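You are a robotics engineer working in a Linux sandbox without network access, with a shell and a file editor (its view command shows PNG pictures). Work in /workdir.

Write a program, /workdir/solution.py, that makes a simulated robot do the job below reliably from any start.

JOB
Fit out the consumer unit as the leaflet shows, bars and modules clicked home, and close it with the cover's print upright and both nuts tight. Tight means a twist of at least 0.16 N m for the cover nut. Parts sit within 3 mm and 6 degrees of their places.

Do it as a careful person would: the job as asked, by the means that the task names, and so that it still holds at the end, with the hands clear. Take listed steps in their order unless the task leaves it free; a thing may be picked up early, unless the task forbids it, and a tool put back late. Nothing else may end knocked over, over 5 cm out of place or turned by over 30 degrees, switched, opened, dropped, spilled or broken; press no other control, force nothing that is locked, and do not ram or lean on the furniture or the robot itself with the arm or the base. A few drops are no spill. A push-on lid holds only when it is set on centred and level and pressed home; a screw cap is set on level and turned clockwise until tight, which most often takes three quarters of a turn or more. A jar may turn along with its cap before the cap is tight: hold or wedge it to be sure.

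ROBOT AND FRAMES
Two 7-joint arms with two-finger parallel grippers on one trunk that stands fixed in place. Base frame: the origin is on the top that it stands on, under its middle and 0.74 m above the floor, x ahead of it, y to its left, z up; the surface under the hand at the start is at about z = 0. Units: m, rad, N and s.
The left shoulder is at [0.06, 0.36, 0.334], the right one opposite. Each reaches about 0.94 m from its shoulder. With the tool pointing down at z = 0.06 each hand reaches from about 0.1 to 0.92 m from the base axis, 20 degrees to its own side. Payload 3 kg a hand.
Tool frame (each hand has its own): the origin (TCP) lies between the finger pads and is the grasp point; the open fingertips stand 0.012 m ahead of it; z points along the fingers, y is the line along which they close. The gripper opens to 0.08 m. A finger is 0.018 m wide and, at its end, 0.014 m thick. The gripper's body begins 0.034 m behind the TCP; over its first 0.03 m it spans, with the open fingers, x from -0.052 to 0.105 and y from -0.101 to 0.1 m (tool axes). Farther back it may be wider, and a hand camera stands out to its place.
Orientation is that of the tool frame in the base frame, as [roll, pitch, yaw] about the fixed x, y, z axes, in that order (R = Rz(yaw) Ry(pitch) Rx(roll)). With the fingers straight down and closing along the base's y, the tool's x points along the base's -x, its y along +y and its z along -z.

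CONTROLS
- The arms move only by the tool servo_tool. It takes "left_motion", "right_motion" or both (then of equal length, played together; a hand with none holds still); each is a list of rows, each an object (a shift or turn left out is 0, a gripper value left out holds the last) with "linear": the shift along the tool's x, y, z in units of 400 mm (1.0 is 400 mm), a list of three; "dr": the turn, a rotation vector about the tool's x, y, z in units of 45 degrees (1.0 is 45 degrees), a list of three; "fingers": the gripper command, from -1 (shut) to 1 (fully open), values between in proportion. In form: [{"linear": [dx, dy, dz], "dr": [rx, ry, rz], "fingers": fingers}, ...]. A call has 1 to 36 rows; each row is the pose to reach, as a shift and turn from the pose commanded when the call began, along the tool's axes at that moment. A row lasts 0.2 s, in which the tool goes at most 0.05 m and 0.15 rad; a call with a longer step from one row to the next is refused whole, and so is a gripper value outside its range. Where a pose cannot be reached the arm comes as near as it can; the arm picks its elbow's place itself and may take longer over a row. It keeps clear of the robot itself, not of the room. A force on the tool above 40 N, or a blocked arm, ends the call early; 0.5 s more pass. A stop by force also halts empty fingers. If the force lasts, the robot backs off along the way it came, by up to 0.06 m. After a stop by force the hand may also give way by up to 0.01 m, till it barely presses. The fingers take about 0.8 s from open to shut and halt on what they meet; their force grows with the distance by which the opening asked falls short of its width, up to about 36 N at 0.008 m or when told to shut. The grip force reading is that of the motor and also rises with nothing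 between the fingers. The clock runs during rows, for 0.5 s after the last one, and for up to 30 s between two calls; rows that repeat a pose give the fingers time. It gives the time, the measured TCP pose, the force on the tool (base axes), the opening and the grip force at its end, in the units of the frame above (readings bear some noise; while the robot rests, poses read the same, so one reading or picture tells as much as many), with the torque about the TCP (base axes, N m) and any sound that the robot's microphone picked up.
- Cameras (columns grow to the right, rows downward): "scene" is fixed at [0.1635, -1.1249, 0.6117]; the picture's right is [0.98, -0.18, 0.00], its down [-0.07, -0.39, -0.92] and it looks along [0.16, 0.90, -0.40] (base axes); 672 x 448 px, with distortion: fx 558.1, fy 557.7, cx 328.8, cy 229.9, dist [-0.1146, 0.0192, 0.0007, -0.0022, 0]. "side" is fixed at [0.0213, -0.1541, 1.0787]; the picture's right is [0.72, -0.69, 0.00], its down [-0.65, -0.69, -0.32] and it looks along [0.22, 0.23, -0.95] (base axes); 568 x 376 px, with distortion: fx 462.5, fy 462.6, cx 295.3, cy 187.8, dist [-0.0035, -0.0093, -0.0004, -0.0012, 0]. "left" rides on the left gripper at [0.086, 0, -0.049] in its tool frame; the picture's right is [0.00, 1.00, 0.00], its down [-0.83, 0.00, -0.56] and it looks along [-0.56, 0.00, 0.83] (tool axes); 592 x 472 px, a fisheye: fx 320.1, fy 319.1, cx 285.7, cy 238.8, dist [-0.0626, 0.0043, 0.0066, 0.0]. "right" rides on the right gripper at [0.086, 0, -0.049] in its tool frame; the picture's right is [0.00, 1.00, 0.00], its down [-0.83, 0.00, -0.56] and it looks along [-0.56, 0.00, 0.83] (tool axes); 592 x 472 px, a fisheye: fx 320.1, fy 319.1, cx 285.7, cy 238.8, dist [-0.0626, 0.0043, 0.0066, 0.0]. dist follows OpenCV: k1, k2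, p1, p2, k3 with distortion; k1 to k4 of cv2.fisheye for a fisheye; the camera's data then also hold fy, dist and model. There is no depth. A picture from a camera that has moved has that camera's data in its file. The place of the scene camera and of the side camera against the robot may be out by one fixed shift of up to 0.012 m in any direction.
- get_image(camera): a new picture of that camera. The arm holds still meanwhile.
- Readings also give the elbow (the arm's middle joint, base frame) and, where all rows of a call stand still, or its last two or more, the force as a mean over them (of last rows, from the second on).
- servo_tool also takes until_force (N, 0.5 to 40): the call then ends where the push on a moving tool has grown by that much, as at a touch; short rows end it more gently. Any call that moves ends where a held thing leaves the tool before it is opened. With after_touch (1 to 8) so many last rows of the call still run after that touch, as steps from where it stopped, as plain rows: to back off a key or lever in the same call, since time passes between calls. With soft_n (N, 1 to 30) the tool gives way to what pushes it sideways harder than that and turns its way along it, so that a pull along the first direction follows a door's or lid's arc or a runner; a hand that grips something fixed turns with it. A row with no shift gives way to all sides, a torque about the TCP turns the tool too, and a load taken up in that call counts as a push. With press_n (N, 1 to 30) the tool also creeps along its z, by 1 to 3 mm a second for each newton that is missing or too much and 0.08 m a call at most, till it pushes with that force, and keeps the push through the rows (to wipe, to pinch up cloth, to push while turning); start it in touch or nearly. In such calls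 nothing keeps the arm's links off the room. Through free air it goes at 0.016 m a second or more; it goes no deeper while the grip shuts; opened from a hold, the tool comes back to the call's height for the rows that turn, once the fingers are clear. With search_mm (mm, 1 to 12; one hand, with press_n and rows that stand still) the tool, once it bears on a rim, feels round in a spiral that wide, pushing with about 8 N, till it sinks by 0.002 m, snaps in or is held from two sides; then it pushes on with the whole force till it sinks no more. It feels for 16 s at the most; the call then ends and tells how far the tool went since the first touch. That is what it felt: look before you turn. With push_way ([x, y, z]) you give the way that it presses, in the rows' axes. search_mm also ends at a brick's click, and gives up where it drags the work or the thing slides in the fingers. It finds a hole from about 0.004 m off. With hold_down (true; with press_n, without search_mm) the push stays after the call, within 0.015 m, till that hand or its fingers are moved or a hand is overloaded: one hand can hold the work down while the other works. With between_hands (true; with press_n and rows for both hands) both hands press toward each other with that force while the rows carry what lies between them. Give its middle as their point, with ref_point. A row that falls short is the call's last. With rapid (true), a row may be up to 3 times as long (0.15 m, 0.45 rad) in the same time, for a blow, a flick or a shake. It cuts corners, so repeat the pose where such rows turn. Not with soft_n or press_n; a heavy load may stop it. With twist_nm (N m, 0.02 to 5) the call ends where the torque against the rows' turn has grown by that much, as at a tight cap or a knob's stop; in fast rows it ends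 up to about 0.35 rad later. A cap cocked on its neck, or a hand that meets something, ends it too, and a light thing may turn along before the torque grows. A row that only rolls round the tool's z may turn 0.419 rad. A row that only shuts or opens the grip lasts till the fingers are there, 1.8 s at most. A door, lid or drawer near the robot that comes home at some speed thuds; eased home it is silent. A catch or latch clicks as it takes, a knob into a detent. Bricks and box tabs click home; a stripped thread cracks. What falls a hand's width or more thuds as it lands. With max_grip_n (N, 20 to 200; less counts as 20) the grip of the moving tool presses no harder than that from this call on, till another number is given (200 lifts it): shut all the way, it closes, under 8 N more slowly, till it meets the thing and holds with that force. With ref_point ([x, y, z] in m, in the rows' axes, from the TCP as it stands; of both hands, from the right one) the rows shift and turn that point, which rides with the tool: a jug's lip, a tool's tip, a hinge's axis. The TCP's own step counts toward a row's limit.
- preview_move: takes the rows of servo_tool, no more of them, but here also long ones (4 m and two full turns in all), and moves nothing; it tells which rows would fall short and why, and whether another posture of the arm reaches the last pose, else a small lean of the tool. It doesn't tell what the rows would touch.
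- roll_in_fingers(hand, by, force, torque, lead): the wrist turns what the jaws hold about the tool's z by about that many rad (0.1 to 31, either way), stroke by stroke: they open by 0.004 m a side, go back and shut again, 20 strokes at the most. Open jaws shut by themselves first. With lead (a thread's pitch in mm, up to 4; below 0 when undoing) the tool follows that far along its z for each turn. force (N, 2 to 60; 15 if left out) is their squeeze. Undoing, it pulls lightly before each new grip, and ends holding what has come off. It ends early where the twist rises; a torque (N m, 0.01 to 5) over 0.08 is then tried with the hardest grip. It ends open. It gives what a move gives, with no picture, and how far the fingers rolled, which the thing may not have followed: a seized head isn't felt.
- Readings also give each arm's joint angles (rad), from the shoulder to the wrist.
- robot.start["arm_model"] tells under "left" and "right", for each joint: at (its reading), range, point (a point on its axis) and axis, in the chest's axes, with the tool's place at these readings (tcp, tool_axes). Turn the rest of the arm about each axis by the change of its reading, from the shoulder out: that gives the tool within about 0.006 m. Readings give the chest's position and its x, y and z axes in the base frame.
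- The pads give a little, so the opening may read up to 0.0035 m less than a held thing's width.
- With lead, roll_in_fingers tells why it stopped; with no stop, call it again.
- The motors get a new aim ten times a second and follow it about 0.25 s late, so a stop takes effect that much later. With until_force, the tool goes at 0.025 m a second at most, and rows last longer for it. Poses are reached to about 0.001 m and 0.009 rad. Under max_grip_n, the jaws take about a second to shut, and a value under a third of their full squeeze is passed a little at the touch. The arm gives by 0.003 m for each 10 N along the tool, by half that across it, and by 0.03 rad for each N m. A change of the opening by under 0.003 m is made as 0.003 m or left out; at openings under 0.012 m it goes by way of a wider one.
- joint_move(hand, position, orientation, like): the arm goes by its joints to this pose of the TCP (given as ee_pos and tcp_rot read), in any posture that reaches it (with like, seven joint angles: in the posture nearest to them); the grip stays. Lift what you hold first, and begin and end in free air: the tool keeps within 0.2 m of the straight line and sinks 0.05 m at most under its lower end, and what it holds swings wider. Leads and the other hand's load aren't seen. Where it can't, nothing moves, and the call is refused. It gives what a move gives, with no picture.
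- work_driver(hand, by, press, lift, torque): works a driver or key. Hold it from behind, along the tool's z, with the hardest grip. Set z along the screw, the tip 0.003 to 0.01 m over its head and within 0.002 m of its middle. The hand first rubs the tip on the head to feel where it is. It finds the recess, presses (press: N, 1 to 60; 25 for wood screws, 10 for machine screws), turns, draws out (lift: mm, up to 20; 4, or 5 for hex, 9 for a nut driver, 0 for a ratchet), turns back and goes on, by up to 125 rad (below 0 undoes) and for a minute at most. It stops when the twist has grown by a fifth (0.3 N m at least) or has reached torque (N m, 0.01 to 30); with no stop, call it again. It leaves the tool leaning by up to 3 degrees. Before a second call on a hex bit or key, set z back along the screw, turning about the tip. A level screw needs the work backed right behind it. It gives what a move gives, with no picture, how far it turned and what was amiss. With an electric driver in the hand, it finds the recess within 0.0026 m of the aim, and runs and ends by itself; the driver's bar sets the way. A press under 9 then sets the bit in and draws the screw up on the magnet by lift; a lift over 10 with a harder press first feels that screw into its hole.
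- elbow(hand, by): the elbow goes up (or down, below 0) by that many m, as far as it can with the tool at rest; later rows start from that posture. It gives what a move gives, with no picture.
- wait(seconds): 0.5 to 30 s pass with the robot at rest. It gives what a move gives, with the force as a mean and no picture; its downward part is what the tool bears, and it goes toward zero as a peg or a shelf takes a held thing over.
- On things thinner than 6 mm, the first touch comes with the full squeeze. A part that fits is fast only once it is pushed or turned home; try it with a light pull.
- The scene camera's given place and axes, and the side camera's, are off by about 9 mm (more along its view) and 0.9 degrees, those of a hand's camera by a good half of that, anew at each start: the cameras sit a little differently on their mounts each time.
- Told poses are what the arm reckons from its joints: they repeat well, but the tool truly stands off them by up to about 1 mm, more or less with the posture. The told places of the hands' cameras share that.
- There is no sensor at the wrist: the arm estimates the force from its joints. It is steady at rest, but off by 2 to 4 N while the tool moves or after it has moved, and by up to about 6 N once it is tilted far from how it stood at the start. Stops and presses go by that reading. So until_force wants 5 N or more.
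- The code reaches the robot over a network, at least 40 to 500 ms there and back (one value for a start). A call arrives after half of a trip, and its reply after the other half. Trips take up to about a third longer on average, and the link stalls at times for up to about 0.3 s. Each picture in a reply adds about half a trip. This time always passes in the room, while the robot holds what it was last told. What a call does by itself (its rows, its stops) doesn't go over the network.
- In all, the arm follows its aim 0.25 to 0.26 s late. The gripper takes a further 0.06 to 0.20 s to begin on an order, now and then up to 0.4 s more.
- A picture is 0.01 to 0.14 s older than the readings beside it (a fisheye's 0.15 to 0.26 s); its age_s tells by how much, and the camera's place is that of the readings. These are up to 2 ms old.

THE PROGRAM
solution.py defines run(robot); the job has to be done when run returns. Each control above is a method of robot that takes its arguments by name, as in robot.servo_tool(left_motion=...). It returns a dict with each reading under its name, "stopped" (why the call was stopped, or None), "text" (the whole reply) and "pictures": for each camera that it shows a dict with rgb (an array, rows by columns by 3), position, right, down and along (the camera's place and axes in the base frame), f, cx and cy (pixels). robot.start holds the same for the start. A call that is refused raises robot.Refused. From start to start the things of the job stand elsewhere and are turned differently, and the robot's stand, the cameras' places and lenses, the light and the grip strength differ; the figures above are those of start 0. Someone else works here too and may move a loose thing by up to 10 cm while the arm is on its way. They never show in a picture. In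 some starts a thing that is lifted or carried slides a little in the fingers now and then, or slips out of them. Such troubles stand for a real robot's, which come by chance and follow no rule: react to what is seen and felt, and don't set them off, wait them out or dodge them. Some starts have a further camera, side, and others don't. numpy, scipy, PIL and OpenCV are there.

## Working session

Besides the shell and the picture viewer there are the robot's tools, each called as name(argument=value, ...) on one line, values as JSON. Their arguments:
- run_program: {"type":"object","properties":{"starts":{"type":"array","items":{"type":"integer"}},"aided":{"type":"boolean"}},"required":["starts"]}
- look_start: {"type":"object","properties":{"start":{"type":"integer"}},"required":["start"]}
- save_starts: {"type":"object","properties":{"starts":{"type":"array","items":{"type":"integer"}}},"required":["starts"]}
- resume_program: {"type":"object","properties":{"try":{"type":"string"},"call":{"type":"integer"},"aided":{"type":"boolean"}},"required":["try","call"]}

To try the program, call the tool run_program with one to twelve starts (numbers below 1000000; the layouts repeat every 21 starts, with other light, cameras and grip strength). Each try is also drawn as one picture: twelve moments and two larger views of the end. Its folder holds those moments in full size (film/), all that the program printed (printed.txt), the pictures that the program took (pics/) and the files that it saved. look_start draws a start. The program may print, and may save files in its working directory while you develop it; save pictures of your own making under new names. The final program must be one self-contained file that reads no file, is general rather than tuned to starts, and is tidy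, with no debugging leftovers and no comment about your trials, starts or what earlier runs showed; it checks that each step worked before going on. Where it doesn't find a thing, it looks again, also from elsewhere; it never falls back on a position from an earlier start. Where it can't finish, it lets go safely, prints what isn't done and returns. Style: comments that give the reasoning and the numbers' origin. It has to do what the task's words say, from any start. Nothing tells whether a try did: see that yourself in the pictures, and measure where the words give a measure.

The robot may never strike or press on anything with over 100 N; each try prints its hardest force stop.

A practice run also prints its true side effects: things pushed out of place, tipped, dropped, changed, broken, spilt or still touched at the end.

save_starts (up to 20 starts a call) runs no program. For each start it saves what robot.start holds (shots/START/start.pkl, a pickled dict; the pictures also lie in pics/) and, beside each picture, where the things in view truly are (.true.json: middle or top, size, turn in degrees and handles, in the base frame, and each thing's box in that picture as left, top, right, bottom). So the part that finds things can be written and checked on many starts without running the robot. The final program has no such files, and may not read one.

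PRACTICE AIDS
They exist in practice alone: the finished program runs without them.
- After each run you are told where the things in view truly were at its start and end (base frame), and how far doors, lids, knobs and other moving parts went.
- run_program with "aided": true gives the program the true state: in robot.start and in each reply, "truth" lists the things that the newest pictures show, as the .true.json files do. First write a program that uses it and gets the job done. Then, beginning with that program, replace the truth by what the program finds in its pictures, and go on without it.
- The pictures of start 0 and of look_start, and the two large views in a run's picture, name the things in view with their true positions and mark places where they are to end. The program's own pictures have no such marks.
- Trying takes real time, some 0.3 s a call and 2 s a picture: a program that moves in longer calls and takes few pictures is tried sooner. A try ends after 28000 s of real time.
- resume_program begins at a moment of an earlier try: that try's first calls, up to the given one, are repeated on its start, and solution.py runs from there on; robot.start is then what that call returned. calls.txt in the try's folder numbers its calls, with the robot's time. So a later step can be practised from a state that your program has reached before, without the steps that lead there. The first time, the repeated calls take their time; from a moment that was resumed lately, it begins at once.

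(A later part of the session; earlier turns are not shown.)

```bash
cd /workdir; cat src/d_vision.py src/e_find.py src/e_search.py
```

```text
# ---------------------------------------------------------------- pictures

def tone(colour):
    """Brightness, red-green and blue-green as logarithms, so that shade shifts only the first, which counts less."""
    return (np.log(colour + 0.06) @ np.array([[0.16, 1, 0], [0.16, -1, -1], [0.16, 0, 1]])).astype(np.float32)


class View:
    """One fisheye picture with the camera's pose, and the hand that it shows."""

    def __init__(self, picture, tool, opening, mount, white):
        self.rgb = picture['rgb'].astype(np.float32)
        self.told = pose(picture['position'], np.array([picture['right'], picture['down'], picture['along']]).T)
        self.focal, self.centre = np.array([picture['f'], picture['fy']]), np.array([picture['cx'], picture['cy']])
        self.lens = np.r_[np.asarray(picture['dist'])[::-1], 1]
        self.tool, self.hand = tool, (hand_shape(opening), tool)
        self.correct(mount, white)
        pixels = np.dstack(np.meshgrid(np.arange(0, 592, 8), np.arange(0, 472, 8))).reshape(-1, 2) + 3.5
        clear = self.shows(pixels) & np.isinf(trace([self.hand], self, self.rays(pixels))[0])
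        clear = cv2.resize(clear.reshape(59, 74).astype(np.float32), self.rgb.shape[1::-1], interpolation=cv2.INTER_NEAREST)
        self.clear = cv2.erode(clear, np.ones((11, 11)))  # 1 where the picture shows the room, not the hand

    def correct(self, mount, white):
        self.T = self.told @ mount
        self.eye = self.T[:3, 3]
        self.image = (self.rgb / white).astype(np.float32)
        self.tones = tone(self.image)

    def project(self, points):
        p = (points - self.eye) @ self.T[:3, :3]
        off_axis = np.hypot(p[..., 0], p[..., 1]) + 1e-12
        angle = np.arctan2(off_axis, p[..., 2])
        return p[..., :2] * (angle * np.polyval(self.lens, angle ** 2) / off_axis)[..., None] * self.focal + self.centre

    def rays(self, pixels):
        xy = (pixels - self.centre) / self.focal
        bent = np.hypot(xy[:, 0], xy[:, 1]) + 1e-12
        angle = bent
        for _ in range(6):
            angle = bent / np.polyval(self.lens, angle ** 2)
        return np.c_[xy * (np.sin(angle) / bent)[:, None], np.cos(angle)] @ self.T[:3, :3].T

    def shows(self, pixels):
        """Inside the frame and inside the lens's circle (radius about 310 pixels)."""
        return (((pixels > 4) & (pixels < np.array(self.rgb.shape[1::-1]) - 5)).all(axis=-1)
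                & (np.linalg.norm(pixels - self.centre, axis=-1) < 300))


def sample(image, pixels):
    rows = pixels.reshape(-1, pixels.shape[-2], 2).astype(np.float32)
    values = cv2.remap(image, rows, None, cv2.INTER_LINEAR, borderMode=cv2.BORDER_REPLICATE)
    return values.reshape(pixels.shape[:-1] + image.shape[2:])


def trace(scene, view, rays):
    """Distance, paint and expected colour along a view's rays into a list of (shape, pose)."""
    depth, paint = np.full(len(rays), np.inf), np.full(len(rays), PAINTS.index('hidden'))
    facing_up = np.zeros((len(rays), 1))
    for shape, T in scene:
        near = np.flatnonzero(np.linalg.norm(np.cross(rays, T[:3, 3] - view.eye), axis=1) < shape.radius)
        d, p, normal = shape.cast(apply(inv(T), view.eye), rays[near] @ T[:3, :3])
        hit = d < depth[near]
        depth[near[hit]], paint[near[hit]], facing_up[near[hit]] = d[hit], p[hit], normal[hit] @ T[2:3, :3].T
    # Right under the hand, upward faces get less than half of the light.
    x, y, z = apply(inv(view.tool), view.eye + np.minimum(depth, 1)[:, None] * rays).T
    light = 1 - 0.55 * np.exp(-(x / 0.025) ** 2 - (y / 0.08) ** 2 - (z / 0.06) ** 2)
    return depth, paint, tone(COLOURS[paint] * np.where(facing_up > 0.6, light[:, None], SIDE_SHADE))


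class Edges:
    """The edge points of a shape that a view should show, each with the step in colour expected across it."""

    def __init__(self, view, shape, T, others):
        self.view = view
        eye = apply(inv(T), view.eye)
        points, ways = shape.outline(eye, max(2 * MM, np.linalg.norm(eye) / 60))
        pixels = view.project(apply(T, points))
        along = view.project(apply(T, points + ways * MM)) - pixels
        length = np.linalg.norm(along, axis=1)
        keep = view.shows(pixels) & (length > 0.25)
        points, pixels, across = points[keep], pixels[keep], (along[:, ::-1] * [1, -1] / (length[:, None] + 1e-9))[keep]
        probes = pixels + np.array([-2.2, -0.3, 0.3, 2.2])[:, None, None] * across
        scene = [(shape, T), view.hand, (TABLE, np.eye(4))] + others
        depth, paint, colour = (a.reshape((4, len(points)) + a.shape[1:])
                                for a in trace(scene, view, view.rays(probes.reshape(-1, 2))))
        step = colour[2] - colour[1]
        size = np.linalg.norm(step, axis=1)
        wide = np.linalg.norm(colour[3] - colour[0] - step, axis=1) < 0.5 * size
        bare = depth[1:3].min(axis=0) > np.linalg.norm(points - eye, axis=1) - 2 * MM
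        keep = bare & wide & (size > 0.17) & (paint != PAINTS.index('hidden')).all(axis=0)
        self.points, self.across, self.step, self.size = points[keep], across[keep], step[keep], size[keep]

    def likeness(self, seen):
        """0 to 1: how well steps in colour (edge points on the last axis but one) match the expected ones."""
        match = (seen * self.step).sum(axis=-1) / self.size
        cosine = match / (np.linalg.norm(seen, axis=-1) + 1e-6)
        return np.clip(match / (0.35 * self.size), 0, 1) * np.clip(2.5 * cosine - 0.75, 0, 1)

    def support(self, poses, reach=2.0):
        """For each pose, the share of the edges that the picture has within about `reach` pixels."""
        pixels = self.view.project(np.einsum('nij,kj->nki', poses[:, :3, :3], self.points) + poses[:, None, :3, 3])
        tones = cv2.GaussianBlur(self.view.tones, (0, 0), 0.4 * reach)
        seen = sample(tones, pixels + reach * self.across) - sample(tones, pixels - reach * self.across)
        return self.likeness(seen).mean(axis=1)

    def offsets(self, T, reach):
        """How many pixels each edge lies off its predicted place, and how far to trust that."""
        steps = np.arange(-reach - 2.5, reach + 2.51, 0.5)
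        lines = self.view.project(apply(T, self.points)) + steps[:, None, None] * self.across
        profile = sum(sample(self.view.image, lines + k * self.across[:, ::-1] * [1, -1]) for k in (-1, 0, 1)) / 3
        slope = np.linalg.norm(gaussian_filter1d(profile, 1.8, axis=0, order=1, mode='nearest'), axis=-1)
        before, top, after = slope[3:-5], slope[4:-4], slope[5:-3]
        trust = (top > before) * (top >= after) * self.likeness(tone(profile[8:]) - tone(profile[:-8]))
        best = (trust * np.sqrt(top) * np.exp(-0.5 * (steps[4:-4, None] / reach) ** 2)).argmax(axis=0)
        before, top, after, trust = (a[best, np.arange(len(best))] for a in (before, top, after, trust))
        between = np.clip(0.5 * (before - after) / np.minimum(before - 2 * top + after, -1e-9), -1, 1)
        return steps[best + 4] + 0.5 * between, trust * np.clip(top / 0.06, 0, 1)


def fit(views, shape, T, others, spread, reaches=(5, 3, 2, 1.5), frame=None, start=None):
    """Move a shape's pose, from T or from `start`, till its edges lie on those in the views.

    `spread` is how far T may be off in shift and turn, in the axes of `frame` (the thing's own if left out).
    Returns the pose and the share of its edges found there.
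    """
    frame = T if frame is None else frame
    spread = np.asarray(spread, float)
    change = np.zeros(6) if start is None else untwist(inv(frame) @ start @ inv(T) @ frame) / spread

    def placed(v):
        return frame @ twist(v * spread) @ inv(frame) @ T

    for reach in reaches:
        edges = [e for e in (Edges(view, shape, placed(change), others) for view in views) if len(e.points)]
        if sum(len(e.points) for e in edges) < 8:
            return T, 0.0
        offset, trust = np.concatenate([e.offsets(placed(change), reach) for e in edges], axis=1)

        def positions(v):
            return np.concatenate([(e.view.project(apply(placed(v), e.points)) * e.across).sum(axis=1) for e in edges])

        slopes = (np.array([positions(change + 0.01 * d) for d in np.eye(6)]) - positions(change)).T / 0.01
        step = np.zeros(6)
        for scale in reach * np.array([1, 0.5, 0.35, 0.3, 0.3]):
            # Neighbouring points share their errors, so each counts as if it were good to 1.5 pixels.
            weight = trust / (1 + ((offset - slopes @ step) / scale) ** 2) ** 2 / 1.5 ** 2
            step = np.linalg.solve(slopes.T * weight @ slopes + np.eye(6), slopes.T * weight @ offset - change)
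        change = change + step
    T = placed(change)
    return T, np.average([e.support(T[None])[0] for e in edges], weights=[len(e.points) for e in edges])


def scan(views, shape, T, others, shifts, reach=3.0, frame=None):
    """The best of many changes (rows of shift and turn, in `frame`) to a pose, as a start for fit."""
    frame = T if frame is None else frame
    changes = np.tile(np.eye(4), (len(shifts), 1, 1))
    changes[:, :3, :3], changes[:, :3, 3] = Rotation.from_rotvec(shifts[:, 3:]).as_matrix(), shifts[:, :3]
    poses = frame @ changes @ (inv(frame) @ T)
    edges = [Edges(view, shape, T, others) for view in views]
    score = np.zeros(len(poses)) + sum(e.support(poses, reach) * len(e.points) for e in edges if len(e.points))
    return poses[(score * (1 - 0.05 * np.abs(shifts[:, :3]).sum(axis=1) / np.abs(shifts[:, :3]).max())).argmax()]


def grid(x=(0,), y=(0,), z=(0,), roll=(0,), pitch=(0,), yaw=(0,)):
    """All combinations of shifts (mm) and turns (degrees)."""
    return np.array(list(itertools.product(x, y, z, roll, pitch, yaw))) * ([MM] * 3 + [DEG] * 3)


# ---------------------------------------------------------------- finding things anywhere on the table

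SPOT = 2.5 * MM
TONE_SPREAD = np.array([0.18, 0.1, 0.13], np.float32)  # how far a tone strays between lights and cameras


def pattern(shape, rest):
    """A shape from above, as groups of points of one height and paint, and a ring of free air (paint None)."""
    corners = shape.wire(rest)[:, :3]
    low, high = corners.min(axis=0) - 6 * MM, corners.max(axis=0) + 6 * MM
    x, y = np.meshgrid(np.arange(low[0], high[0], MM), np.arange(low[1], high[1], MM))
    tops = np.c_[x.ravel(), y.ravel(), np.ones(x.size)]
    depth, paint, _ = shape.cast(apply(inv(rest), tops), np.tile(-rest[2, :3], (x.size, 1)))
    inside = np.isfinite(depth)
    level = np.round((1 - np.where(inside, depth, 1)) / (3 * MM))
    groups = {(z, p): inside & (level == z) & (paint == p) for z, p in set(zip(level[inside], paint[inside]))}
    apart = cv2.distanceTransform((~inside).reshape(x.shape).astype(np.uint8), cv2.DIST_L2, 3).ravel()
    groups[round(0.6 * level.max()), None] = (apart > 2.5) & (apart < 6)
    cores = {key: cv2.erode(g.reshape(x.shape).astype(np.uint8), np.ones((2, 2))).ravel() > 0 for key, g in groups.items()}
    return [(z * 3 * MM, p, tops[core, :2][::core.sum() // 1500 + 1]) for (z, p), core in cores.items() if core.sum() >= 12]


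class Plan:
    """Views merged on level planes: how much each spot at some height looks like a paint, or like free air."""

    def __init__(self, views, low, high):
        self.views, self.maps = views, {}
        self.spots = np.dstack(np.meshgrid(*(np.arange(a, b, SPOT) for a, b in zip(low, high))))

    def level(self, z):
        return np.dstack([self.spots, np.full(self.spots.shape[:2], z)])

    def map(self, z, paint):
        if (z, paint) not in self.maps:
            points, wood = self.level(z), tone(np.array(PAINT['wood']))
            wanted = wood if paint is None else tone(COLOURS[paint])
            spread = TONE_SPREAD + 0.2 * np.abs(wanted - wood)  # blur mixes in the surroundings
            total, weights, most = np.zeros((3,) + points.shape[:2])
            for view in self.views:
                pixels = view.project(points)
                clear = sample(view.clear, pixels) * (view.eye[2] > z + 0.02)
                like = clear / (1 + (((sample(view.tones, pixels) - wanted) / spread) ** 2).sum(axis=-1) / 6) ** 3
                # Near and steep views are the sharpest and the least hidden.
                weight = (view.eye[2] - z) ** 4 / ((points - view.eye) ** 2).sum(axis=-1) ** 4
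                total, weights, most = total + like * weight, weights + clear * weight, np.maximum(most, like)
            # Air is free if any view sees the table through it.
            self.maps[z, paint] = (most if paint is None else total / (weights + 1e-3)).astype(np.float32)
        return self.maps[z, paint]

    def outside(self, solids):
        points = self.level(0.005).reshape(-1, 3)
        inside = [(np.abs(apply(inv(T), points)) < half).all(axis=1) for T, half in solids]
        return ~np.any(inside, axis=0).reshape(self.spots.shape[:2])

    def candidates(self, shape, rest, taken):
        """Places outside the boxes `taken` for a shape that rests so, best first: (score from 0 to 1, pose)."""
        groups, yaws = pattern(shape, rest), np.arange(0, 360, 5) * DEG
        # A small mark tells as much about a thing's kind as a large plain face.
        weights = np.array([min(len(points), 200) ** 0.5 for *_, points in groups])
        reach = int(max(np.linalg.norm(points, axis=1).max() for *_, points in groups) / SPOT) + 1
        bins = (np.arange(-reach, reach + 2) - 0.5) * SPOT
        scores = np.zeros(yaws.shape + self.spots.shape[:2], np.float32)
        for score, R in zip(scores, turn(2, yaws)[:, :2, :2]):
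            for (z, paint, points), weight in zip(groups, weights / weights.sum()):
                kernel = np.histogram2d(*(R @ points.T)[::-1], bins)[0]
                score += weight * np.log(cv2.filter2D(self.map(z, paint), -1, kernel / kernel.sum()) + 0.05)
        scores = np.exp(scores) * self.outside(taken)
        while scores.max() > 0:
            k, row, column = np.unravel_index(scores.argmax(), scores.shape)
            yield scores[k, row, column], flat(*self.spots[row, column], yaws[k]) @ rest
            alike = np.abs(wrap(yaws - yaws[k])) < 150 * DEG  # turned end for end, it is another candidate
            scores[alike, max(row - 7, 0):row + 8, max(column - 7, 0):column + 8] = 0


# ---------------------------------------------------------------- finding a thing however it has fallen

LOOSE_SPREAD = np.array([0.27, 0.11, 0.14], np.float32)  # as TONE_SPREAD, with room for shadows and slanted faces
OCTANTS = np.array(list(itertools.product((-1, 1), repeat=3)))
# The six ways to lie on a face, as rotations; the first is upright.
FACES = np.array([turn(0, 0), turn(1, 90 * DEG), turn(1, -90 * DEG), turn(0, 90 * DEG), turn(0, -90 * DEG), turn(0, np.pi)])


def resemblance(tones, wanted):
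    return 1 / (1 + (((tones - wanted) / LOOSE_SPREAD) ** 2).sum(axis=-1) / 6) ** 3


class Window:
    """A straightened part of a view, `half` to each side of a place, as evidence of what the known scene leaves out."""

    def __init__(self, view, scene, middle, half, pixel):
        self.eye, distance = view.eye, np.linalg.norm(middle - view.eye)
        along = (middle - view.eye) / distance
        self.axes = Rotation.align_vectors([along], [UP])[0].as_matrix()
        self.focal, self.centre, self.pixel = distance / pixel, int(half / pixel), pixel
        u, v = np.meshgrid(*[np.arange(-self.centre, self.centre + 1) / self.focal] * 2)
        rays = np.dstack([u, v, np.ones(u.shape)]) @ self.axes.T
        rays /= np.linalg.norm(rays, axis=-1, keepdims=True)
        depth, paint, expected = trace(scene + [(TABLE, np.eye(4))], view, rays.reshape(-1, 3))
        pixels = view.project(view.eye + rays)
        self.depth = (depth.reshape(u.shape) * (rays @ along)).astype(np.float32)
        self.valid = (sample(view.clear, pixels) * view.shows(pixels)
                      * (paint.reshape(u.shape) != PAINTS.index('hidden'))).astype(np.float32)
        image = sample(view.image, pixels)
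        self.tones = tone(image)
        # Thin lines that differ from the known scene are only its edges, a little out of place.
        like = resemblance(self.tones, expected.reshape(image.shape))
        self.known = cv2.morphologyEx(like, cv2.MORPH_CLOSE, np.ones((3, 3)))
        logs = cv2.GaussianBlur(np.log(image + 0.06), (0, 0), 0.7)
        gx, gy = (cv2.Sobel(logs, -1, *way, scale=1 / 8) for way in ((1, 0), (0, 1)))
        # An edge's direction as a doubled angle, so that it does not matter which side is the brighter.
        strength = (gx * gx + gy * gy).sum(-1)[..., None] + 0.005
        self.grain = np.dstack([(gy * gy - gx * gx).sum(-1), -2 * (gx * gy).sum(-1)]) / strength
        self.cache = {}

    def pixels(self, points):
        """Pixels of points given in the window's axes, from its eye."""
        return points[..., :2] * (self.focal / points[..., 2:]) + self.centre

    def gain(self, paint, blur):
        """Up to 1 where a paint explains the picture and the known scene does not; down to -1 for the reverse.
        The paint None stands for any colour that is far from the known scene's."""
        if (paint, blur) not in self.cache:
            if paint is None:
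                like = np.maximum(0.75 - 3.3 * self.known, 0)
            else:
                like = resemblance(self.tones, tone(0.8 * COLOURS[paint]))
            gain = like - np.maximum(self.known, 0.25)
            self.cache[paint, blur] = cv2.GaussianBlur(gain * self.valid, (0, 0), blur / self.pixel)
        return self.cache[paint, blur]

    def edges(self, blur):
        if blur not in self.cache:
            spread = cv2.GaussianBlur(self.grain * self.valid[..., None], (0, 0), blur / self.pixel)
            self.cache[blur] = np.dstack([spread * np.hypot(1, 0.7 * blur / self.pixel), self.depth])
        return self.cache[blur]


class Sketch:
    """A few dozen points of a shape's faces and edges, and from which octants each can be seen."""

    def __init__(self, shape):
        self.middle, size, dice = shape.centre, shape.size, np.random.default_rng(0)
        areas = np.tile(size.prod() / size, 2)
        normals = np.r_[np.eye(3), -np.eye(3)][dice.choice(6, 6000, p=areas / areas.sum())]
        self.normals = np.r_[normals, np.tile(UP, (50 * len(shape.low), 1))]
        starts = self.normals + np.r_[dice.uniform(shape.least, shape.most, (6000, 3)),
                                      dice.uniform(shape.low.repeat(50, axis=0), shape.high.repeat(50, axis=0))]
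        depth, paints, _ = shape.cast(starts, -self.normals)
        groups = [np.flatnonzero(np.isfinite(depth) & (paints == p)) for p in np.unique(paints[np.isfinite(depth)])]
        # Small marks get more than their share of points; they tell a thing's kind and which way round it is.
        groups = [g[:int(len(g) ** 0.5 * 0.9)] for g in groups if len(g) > 30]
        chosen, ends = np.concatenate(groups), np.cumsum([len(g) for g in groups])
        self.paints = [(paints[g[0]], slice(end - len(g), end)) for g, end in zip(groups, ends)]
        self.normals = self.normals[chosen]
        faces = starts[chosen] - depth[chosen, None] * self.normals
        edges, self.ways = shape.outline(self.middle + 1, size.max() / 6)
        inner = np.sort(np.abs(edges - self.middle) / size, axis=1)[:, 1]
        keep = np.argsort(dice.random(len(edges)) - 0.5 * inner)[:90]
        self.points, self.ways, self.count = np.r_[faces, edges[keep]] - self.middle, self.ways[keep], len(faces)
        free = [shape.cast(self.points + self.middle + o, -np.tile(o, (len(self.points), 1)) / 3 ** 0.5)[0] for o in OCTANTS]
        self.visible = (np.array(free) > 3 ** 0.5 - 2 * MM).astype(np.float32)

    def merit(self, windows, R, p, blur):
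        """How well the windows bear out the shape at turns R with its middle at p; about 1.5 at best."""
        total = np.zeros(len(R))
        for window in windows:
            turned, place = (window.axes.T @ R).astype(np.float32), ((p - window.eye) @ window.axes).astype(np.float32)
            points, ways = (np.tensordot(a.astype(np.float32), turned, (1, 2)) for a in (self.points, self.ways))
            points += place
            pixels = window.pixels(points)
            toward = -np.einsum('nij,ni->nj', turned, place) / np.linalg.norm(place, axis=1, keepdims=True)
            looks = sample(window.edges(blur), pixels)
            bare = self.visible[(toward > 0) @ [4, 2, 1]].T * (points[..., 2] < looks[..., 2] + 0.004)
            area = np.maximum(self.normals @ toward.T, 0) * bare[:self.count]
            gain = np.concatenate([sample(window.gain(paint, blur), pixels[part]) for paint, part in self.paints])
            du, dv = (ways[..., i] - ways[..., 2] * place[:, i] / place[:, 2] for i in (0, 1))
            grain = looks[self.count:]
            along = (grain[..., 0] * (du * du - dv * dv) + grain[..., 1] * 2 * du * dv) / (du * du + dv * dv + 0.05)
            total += (area * gain).sum(axis=0) / (0.25 * self.count) * 0.7
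            total += (np.minimum(along, 0.8) * bare[self.count:]).sum(axis=0) / (0.6 * len(self.ways))
        return total / len(windows)


class Ground:
    """The known scene's height above each spot of an area, and how much each spot looks covered by something unknown."""

    def __init__(self, scene, low, high):
        self.low, spots = np.array(low), np.dstack(np.meshgrid(*(np.arange(a, b, SPOT) for a, b in zip(low, high))))
        tops = np.dstack([spots, np.ones(spots.shape[:2])]).reshape(-1, 3)
        depth = np.ones(len(tops))
        for shape, T in scene:
            near = np.linalg.norm(tops[:, :2] - T[:2, 3], axis=1) < shape.radius
            if near.any() and T[2, 2] > 0.99:  # under what leans there may be room
                depth[near] = np.minimum(depth[near],
                                         shape.cast(apply(inv(T), tops[near]), np.tile(-T[2, :3], (near.sum(), 1)))[0])
        self.height = (1 - depth).reshape(spots.shape[:2]).astype(np.float32)
        self.points = np.dstack([spots, self.height + 0.007])
        self.floors = np.dstack([cv2.erode(self.height, np.ones((3, 3))), self.height])

    def covered(self, windows, paints, lift=0.0):
        total, weights = np.zeros((2,) + self.height.shape)
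        for window in windows:
            points = (self.points + lift * UP - window.eye) @ window.axes
            pixels = window.pixels(points)
            inside = (np.abs(pixels - window.centre) < window.centre).all(axis=-1) & (points[..., 2] > 0)
            seen = inside * sample(window.valid, pixels) * (points[..., 2] < sample(window.depth, pixels))
            total += seen * np.max([sample(window.gain(paint, 2 * MM), pixels) for paint in paints], axis=0)
            weights += seen
        return total / (weights + 0.5)

    def odds(self, windows, paints, height):
        """The chance for each spot that a thing of that height is there, judged at its foot and at its middle."""
        each = [np.maximum(self.covered(windows, paints, lift), 0) ** 2 + 0.01 * (self.height > 0.012) + 1e-6
                for lift in (0, max(height / 2 - 0.007, 0))]
        return sum(odds.ravel() / odds.sum() for odds in each) / 2

    def lowest(self, sketch, R, p):
        """The heights of a shape's middle at rest on the known scene: if it slides past edges that it grazes, and if not."""
        points = np.tensordot(sketch.points.astype(np.float32), R.astype(np.float32), (1, 2))
        floors = sample(self.floors, (points[..., :2] + (p[:, :2] - self.low).astype(np.float32)) / SPOT)
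        return (floors - points[..., 2:]).max(axis=0).T


def guesses(sketch, windows, ground, odds, face):
    """Poses in which a shape that lies more or less on one face explains the windows. Thousands are dropped at random
    on the spots, by their `odds`, and the best are bred on with ever smaller changes."""
    dice, count, brood = np.random.default_rng(), 12000, 1
    size = np.linalg.norm(sketch.points, axis=1).max()
    slant = Rotation.from_rotvec(dice.normal(size=(count, 3)) * dice.choice([0.02, 0.2, 0.5], (count, 1)))
    R = turn(2, dice.uniform(0, 2 * np.pi, count)) @ slant.as_matrix() @ face
    p = ground.points.reshape(-1, 3)[dice.choice(odds.size, count, p=odds)]
    p += dice.normal(size=(count, 3)) * size / 8
    p[:, 2] = np.where(dice.random(count) < 0.5, *ground.lowest(sketch, R, p))
    p[:, 2] += 0.02 * (dice.random(count) < 0.2)  # some may lie on another unknown thing
    for keep, young, step in ((250, 12, 4), (120, 16, 3), (80, 20, 3), (50, 30, 2),
                              (25, 40, 1.5), (12, 60, 1), (6, 80, 0.7), (3, 1, 0.7)):
        step *= MM * np.clip(size / 0.055, 0.45, 2.5)
        merit = sketch.merit(windows, R, p, max(step, 0.6 * MM))
        # Each family keeps only its best, so that one good guess does not crowd out a better one that is not yet ripe.
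        best = merit.reshape(-1, brood).argmax(axis=1) + np.arange(0, len(R), brood)
        best, brood = best[np.argsort(-merit[best])[:keep]], young
        change = dice.normal(size=(keep, young, 6)) * step * dice.uniform(0.2, 1.2, (keep, young, 1))
        change[:, 0] = 0
        change = change.reshape(-1, 6)
        R = Rotation.from_rotvec(change[:, 3:] * 1.4 / size).as_matrix() @ np.repeat(R[best], young, axis=0)
        p = np.repeat(p[best], young, axis=0) + change[:, :3]
        p[:, 2] = np.maximum(p[:, 2], ground.lowest(sketch, R, p)[0] - 2 * MM)
    return [(m, pose(middle - turned @ sketch.middle, turned)) for m, turned, middle in zip(merit[best], R, p)]


def best_pose(shape, views, windows, ground, scene, paints, hints):
    """(worth, share of its edges seen, pose) for the pose in which a shape best explains what is unknown in some views.
    `hints` are poses to try besides."""
    sketch, found = Sketch(shape), []

    def merit(T):
        R, p = T[None, :3, :3], apply(T, shape.centre)[None]
        sunk = (ground.lowest(sketch, R, p)[0, 0] - p[0, 2]) / MM
        return sketch.merit(windows, R, p, 0.7 * MM)[0] - 0.1 * np.clip(sunk - 1.5, 0, 3)

    ranked = []
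    for face in FACES:
        ranked += guesses(sketch, windows, ground, ground.odds(windows, paints, np.abs(face[2]) @ shape.size), face)
    ranked.sort(key=lambda guess: -guess[0])
    for T in hints + [T for worth, T in ranked if worth > ranked[0][0] - 0.25]:
        T = max(T, T @ flat(0, 0, np.pi), key=merit)
        T, support = fit(views, shape, T, scene, [0.003] * 3 + [0.08] * 3, (4, 3, 2, 1.5), T @ pose(shape.centre))
        found.append((merit(T) + support, support, T))
    return max(found, key=lambda f: f[0])
```

```bash
cd /workdir; cat src/f_arm.py src/g_cell.py
```

```text
# ---------------------------------------------------------------- moving an arm

PARKED = np.array([-1.4, -0.3, 0.0, 1.9, 0.0, 1.54, 0.0])  # high up and swung out to its own side
SELF_GAP = 0.027  # the robot itself refuses to come nearer than about 25 mm to its own body
ROOM_GAP, TRAVEL_GAP = 0.012, 0.024  # kept from the room in slow and in fast moves
TOUCH = 8  # N: twice the error of the force reading while the arm moves
WORLD = np.eye(4)


class Arm:
    def __init__(self, cell, side):
        self.cell, self.side, self.chain = cell, side, Chain(cell.robot.start, side)
        self.mount, self.white = np.eye(4), np.full(3, 150.0)
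        self.load = self.held = self.width = None  # the thing in the fingers, its pose in the tool frame, their opening
        self.failures = []  # tool poses at which a grasp did not work
        self.note(cell.robot.start)
        self.aim = self.tool

    def note(self, reply):
        self.q = np.array(reply[self.side + '_joint angles'])
        self.tool = pose(reply[self.side + '_ee_pos'], Rotation.from_euler('xyz', reply[self.side + '_tcp_rot']).as_matrix())
        self.force = np.array(reply[self.side + '_ft_force'])
        self.torque = np.array(reply[self.side + '_ft_torque'])
        self.opening = reply[self.side + '_gripper_width']

    @property
    def other(self):
        return next(arm for arm in self.cell.arms if arm is not self)

    def look(self):
        """A picture at rest; the fisheye's pictures are up to 0.26 s old, so the arm first waits."""
        self.cell.call('wait', seconds=0.5)
        picture = self.cell.listen(self.cell.robot.get_image(camera=self.side))['pictures'][self.side]
        return View(picture, self.tool, self.opening, self.mount, self.white)

    # ----- planning

    def burden(self):
        fingers = balls(finger_balls(self.opening))
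        return fingers if self.load is None else np.r_[fingers, self.load.shape.wire(self.held)]

    def spare(self, q, extra, low=False, beside=None):
        """How much room each posture leaves beyond what it needs; `low` lets the hand go down among the things."""
        body = self.chain.body(q, extra)
        if beside is None:
            beside = PARKED if self.other.load is None else self.other.q
        neighbour = np.concatenate(self.other.chain.body(np.array([beside]), balls(finger_balls(OPEN))), axis=1)
        moving = np.concatenate(body[1:4] if low else body[1:], axis=1)
        room = self.cell.furniture() + self.cell.heaps()
        return np.minimum.reduce([self.chain.own_gap(body) - SELF_GAP, 0.2 * (self.chain.slack(q) - 0.04),
                                  ball_gap(np.concatenate(body[1:], axis=1), neighbour) - SELF_GAP,
                                  box_gap(moving, room) - (ROOM_GAP if low else TRAVEL_GAP)])

    def ranked(self, T, extra, low=False):
        """The clear postures for a pose with their costs, best first: arm in one plane, room to spare."""
        q = self.chain.postures(T)
        if not len(q):
            return []
        spare = self.spare(q, extra, low)
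        cost = 8 * (np.abs(q[:, 2]) + np.abs(q[:, 4])) + 3 * np.abs(q[:, 6]) + 800 * np.clip(0.02 - spare, 0, 1)
        cost += 15 * (np.abs(q[:, 4]) > np.pi / 2)  # a wrist turned over takes a wide swing to turn back
        return [(cost[i], q[i]) for i in np.argsort(cost) if spare[i] > 0]

    def clear_along(self, q, poses, opening):
        """For each of some low poses in turn, whether the arm gets there from q with room to spare."""
        for T in poses:
            q = self.chain.follow(self.chain.follow(q, T), T)
            yield self.spare(q[None], balls(finger_balls(opening)), low=True)[0] > 0

    def route(self, goal):
        """Postures up to `goal` between which the joints can move straight, by trees grown from both ends."""
        def spare(q):
            return self.spare(q, self.burden(), beside=self.other.q)

        least = min(0, spare(np.array([self.q, goal])).min()) - 0.001

        def joined(a, b):
            line = np.linspace(a, b, int(np.abs(a - b).max() / 0.03) + 2)
            return spare(line[::6]).min() > least and spare(line).min() > least

        def length(path):
            return np.linalg.norm(np.diff(path, axis=0) * [2, 2, 2, 2, 1, 1, 0.5], axis=1).sum()

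        if joined(self.q, goal):
            return [goal]
        dice, trees = np.random.default_rng(0), ([[self.q]], [[goal]])
        for scatter in np.linspace(0.15, 1.0, 12):
            vias = self.q + (goal - self.q) * dice.random((150, 1)) + dice.normal(size=(150, 7)) * scatter
            vias = vias[spare(vias) > 0.005]
            for via in sorted(vias, key=lambda q: length([self.q, q, goal]))[:20]:
                links = [next((path + [via] for path in sorted(tree, key=lambda p: length(p + [via]))[:4]
                               if joined(path[-1], via)), None) for tree in trees]
                if all(links):
                    return links[0][1:] + links[1][-2::-1]
                for tree, link in zip(trees, links):
                    tree += [link] if link else []
        raise NoWay(f'the {self.side} arm has no clear way')

    # ----- moving

    def travel(self, goal):
        """Through free air to a posture. Legs that bow much, or that the robot refuses, are cut in two."""
        ahead = self.route(goal)
        for _ in range(200):
            q = ahead[0]
            line = np.array([self.chain.tool(p)[:3, 3] for p in np.linspace(self.q, q, 9)])
            bow = np.linalg.norm(line - np.linspace(line[0], line[-1], 9), axis=1).max()
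            if bow < 0.12 and line[:, 2].min() > line[[0, -1], 2].min() - 0.03 and self.swing(q):
                ahead.pop(0)
            elif np.abs(q - self.q).max() > 0.15:
                ahead.insert(0, (self.q + q) / 2)
            else:
                break
            if not ahead:
                return
        raise NoWay(f'the {self.side} arm refuses to go on')

    def swing(self, q):
        T = self.chain.tool(q)
        try:
            self.cell.call('joint_move', hand=self.side, position=T[:3, 3].tolist(), like=q.tolist(),
                           orientation=Rotation.from_matrix(T[:3, :3]).as_euler('xyz').tolist())
        except Trouble:
            return False
        self.aim = T
        self.check_arrival(0.008)
        return True

    def check_arrival(self, within):
        miss = untwist(inv(self.aim) @ self.tool)
        if self.cell.stopped or np.linalg.norm(miss[:3]) > within or np.linalg.norm(miss[3:]) > 0.05:
            self.aim = self.tool
            raise Trouble(self.cell.stopped or f'the {self.side} hand did not get where it was sent')

    def travel_to(self, T):
        options = self.ranked(T, self.burden())
        if not options:
            raise Trouble(f'the {self.side} arm cannot reach a pose')
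        self.travel(min(options, key=lambda o: o[0] + 3 * np.abs(o[1] - self.q).sum())[1])

    def park(self):
        if np.abs(self.q - PARKED).max() > 0.15:
            self.travel(PARKED)

    def take_over(self):
        """Only one arm works at a time; the other is parked well out of its way."""
        self.other.park()

    def row(self, T, opening=None):
        change = untwist(inv(self.aim) @ T)
        row = {'linear': (change[:3] / 0.4).tolist(), 'dr': (change[3:] / (45 * DEG)).tolist()}
        return row if opening is None else {**row, 'fingers': float(np.clip(opening / 0.04 - 1, -1, 1))}

    def reaches(self, poses):
        reply = self.cell.robot.preview_move(**{self.side + '_motion': [self.row(T) for T in poses]})
        return 'fall short' not in self.cell.listen(reply)['text']

    def play(self, poses, opening=None, **options):
        """One row for each pose, in calls of 36. Returns why the robot stopped on the way, or None."""
        for first in range(0, len(poses), 36):
            part = poses[first:first + 36]
            self.cell.call('servo_tool', **{self.side + '_motion': [self.row(T, opening) for T in part]}, **options)
            self.aim = self.tool if self.cell.stopped else part[-1]
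            if self.cell.stopped:
                break
        return self.cell.stopped

    def go(self, T, step=0.02, turn_step=0.1, **options):
        """Straight to a pose, at most `step` a row."""
        change = untwist(inv(self.aim) @ T)
        count = int(max(np.linalg.norm(change[:3]) / step, np.linalg.norm(change[3:]) / turn_step)) + 1
        return self.play([self.aim @ twist(change * i / count) for i in range(1, count + 1)], **options)

    def move(self, T, **options):
        """As go, where nothing should be in the way."""
        self.go(T, **options)
        self.check_arrival(0.003)

    def touch(self, T, step):
        """Gently down toward a pose till something bears. Friction can feign that, but hardly twice at one height."""
        before = np.inf
        for _ in range(4):
            if not self.go(T, step=step, until_force=TOUCH - 2) or before - self.tool[2, 3] < 0.5 * MM:
                break
            before = self.tool[2, 3]

    def grip(self, opening):
        """The jolt of a touch can stop the call and halt the fingers; then they are told again."""
        for _ in range(3):
            if not self.go(self.aim, opening=opening):
                break

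    def has_failed_at(self, T):
        return any(np.abs(untwist(inv(P) @ T) / ([0.012] * 3 + [0.15] * 3)).max() < 1 for P in self.failures)


# ---------------------------------------------------------------- the work place

# How many times a thing that lies on each of the FACES must be turned over before it can be fitted. The jaws cannot
# span a bar or the comb lengthwise, so from their side these go by way of standing on end; the comb is taken from there.
TURNINGS = {**dict.fromkeys(MODULES + ['inlet', 'nut'], (0, 1, 1, 1, 1, 2)), **dict.fromkeys(BARS, (0, 1, 1, 2, 2, 2)),
            'comb': (0, 0, 0, 1, 1, 1), 'cover': (0, 9, 9, 9, 9, 9)}
LOOSE_TOP = 75  # mm: the height of the modules
PATIENCE = 8000  # s: four times what the job takes


def face_of(shape, T):
    """Which of the FACES a shape at T lies on, on the table or in the comb's holder; None if it leans or lies higher."""
    face = (FACES[:, 2] @ T[2, :3]).argmax()
    level = FACES[face, 2] @ T[2, :3] > np.cos(5 * DEG)
    return face if level and apply(T, shape.centre)[2] - np.abs(FACES[face, 2]) @ shape.size / 2 < 6.5 * MM else None


def laid_flat(shape, T):
    """The pose in which a shape near T lies on the table, on its lowest face. Only its holder keeps the comb upright."""
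    R = FACES[(FACES[:, 2] @ T[2, :3]).argmax()]
    floor = HOLDER_FLOOR * MM if shape is SHAPES['comb'] and R[2, 2] > 0.5 else 0.0
    return flat(*apply(T, shape.centre)[:2], yaw_of(T @ pose(R=R.T)), floor) @ shape.resting(R)


class Thing:
    def __init__(self, kind, T):
        self.kind, self.T = kind, T
        self.seated, self.tries = kind == 'holder', 0

    @property
    def shape(self):
        return SHAPES[self.kind]

    @property
    def fallen(self):
        """The cover can be taken by its handles wherever it lies."""
        face = face_of(self.shape, self.T)
        return not self.seated and self.kind != 'cover' and (face is None or TURNINGS[self.kind][face] > 0)


class Cell:
    """The robot and what it knows of the things before it."""

    def __init__(self, robot):
        self.robot, self.stopped, self.clock = robot, None, 0.0
        self.clicks = 0  # how many catches hold: each snaps as it takes and pops as it lets go
        self.arms = self.left, self.right = Arm(self, 'left'), Arm(self, 'right')
        self.unit = self.leaflet = self.table = None
        self.things, self.lost = [], []
        self.goals = {}  # where the next thing of each kind is to go

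    def call(self, control, **arguments):
        try:
            reply = getattr(self.robot, control)(**arguments)
        except self.robot.Refused as refusal:
            raise Trouble(f'{control} was refused: {refusal}')
        for arm in self.arms:
            arm.note(reply)
        self.stopped, self.clock = reply['stopped'], reply['clock']
        return self.listen(reply)

    def listen(self, reply):
        sounds = str(reply.get('heard'))
        self.clicks += sounds.count('snap') - sounds.count('pop')
        return reply

    def clipped(self):
        """The seated things that should have clicked."""
        return [t for t in self.things if t.seated and t.kind in MODULES + BARS]

    def lose(self, thing):
        self.things.remove(thing)
        self.lost.append(thing)

    def loose(self, kind=None):
        return [t for t in self.things if not t.seated and kind in (None, t.kind)]

    def note_table(self):
        """The table is convex, so it lies under everything between the things and the arms that stand on it."""
        feet = [shape.wire(T)[:, :2] for shape, T in self.scene()] + [arm.chain.shoulder[None, :2] for arm in self.arms]
        self.table = cv2.convexHull(np.concatenate(feet).astype(np.float32))

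    def furniture(self):
        """Table, wall, the mast between the arms, the leaflet's stand, and the corners beyond the table's ends, where
        the room's posts stand. Until the unit and the leaflet have been measured, all room that they may take is kept."""
        fixed = [solid(WORLD, -300, 900, -900, 900, -100, 0), solid(WORLD, 750, 900, -900, 900, 0, 1500),
                 solid(WORLD, -200, 85, -55, 55, 0, 150), solid(WORLD, -400, 20, -45, 45, 0, 1500)]
        y, doubt = (0, 110) if self.unit is None else (self.unit[1, 3], 0)
        if self.leaflet is None:
            stand = [solid(pose((0.48, y, 0)) @ LEANING, 0, 250, -290 - doubt, 290 + doubt, -30, 345)]
        else:  # only at its foot, where what slides off it comes to lie, may the fingers go close
            stand = [solid(self.leaflet, -2, 160, -213, 213, -30, 320), solid(self.leaflet, -9, 160, -220, 220, 45, 320)]
        return fixed + stand + [solid(pose((0, y, 0)), 590, 900, -1200, doubt - TABLE_END - 10, 0, 1500),
                                solid(pose((0, y, 0)), 590, 900, TABLE_END + 10 - doubt, 1200, 0, 1500)]

    def heaps(self):
        """Boxes round all things: the loose ones' height everywhere, any that stand on end, the unit with its cover."""
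        top = LOOSE_TOP if len(self.clipped()) < len(ROW + BARS) else SHAPES['cover'].size[2] / MM + 2
        boxes = [solid(WORLD, -300, 900, -900, 900, -100, top)]
        boxes += [box for box in (t.shape.bounds(t.T) for t in self.loose() if t not in (self.left.load, self.right.load))
                  if box[0][2, 3] + np.abs(box[0][2, :3]) @ box[1] > top * MM]
        return boxes if self.unit is None else boxes + [solid(self.unit, -150, 150, -95, 95, 0, 102)]

    def scene(self, without=None):
        """What the pictures should show, as (shape, pose)."""
        things = [(t.shape, t.T) for t in self.things if t is not without]
        return things if self.unit is None or without == 'unit' else things + [(SHAPES['unit'], self.unit)]

    def backdrop(self):
        """The scene, and as hidden what has no model: the leaflet, the mast and the arms' bases."""
        bases = [block('hidden', *arm.chain.shoulder[:2] / MM - (20, 0), 105, 105, 0, 330, True) for arm in self.arms]
        boxes = [(Shape([block('hidden', 0, 0, *half[:2] / MM, -half[2] / MM, half[2] / MM)]), T)
                 for T, half in self.furniture()[1:-2]]
        return self.scene() + [(Shape(bases), WORLD)] + boxes

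    def solids(self, without=None):
        return self.furniture() + [s for shape, T in self.scene(without) for s in shape.solids(T)]
```

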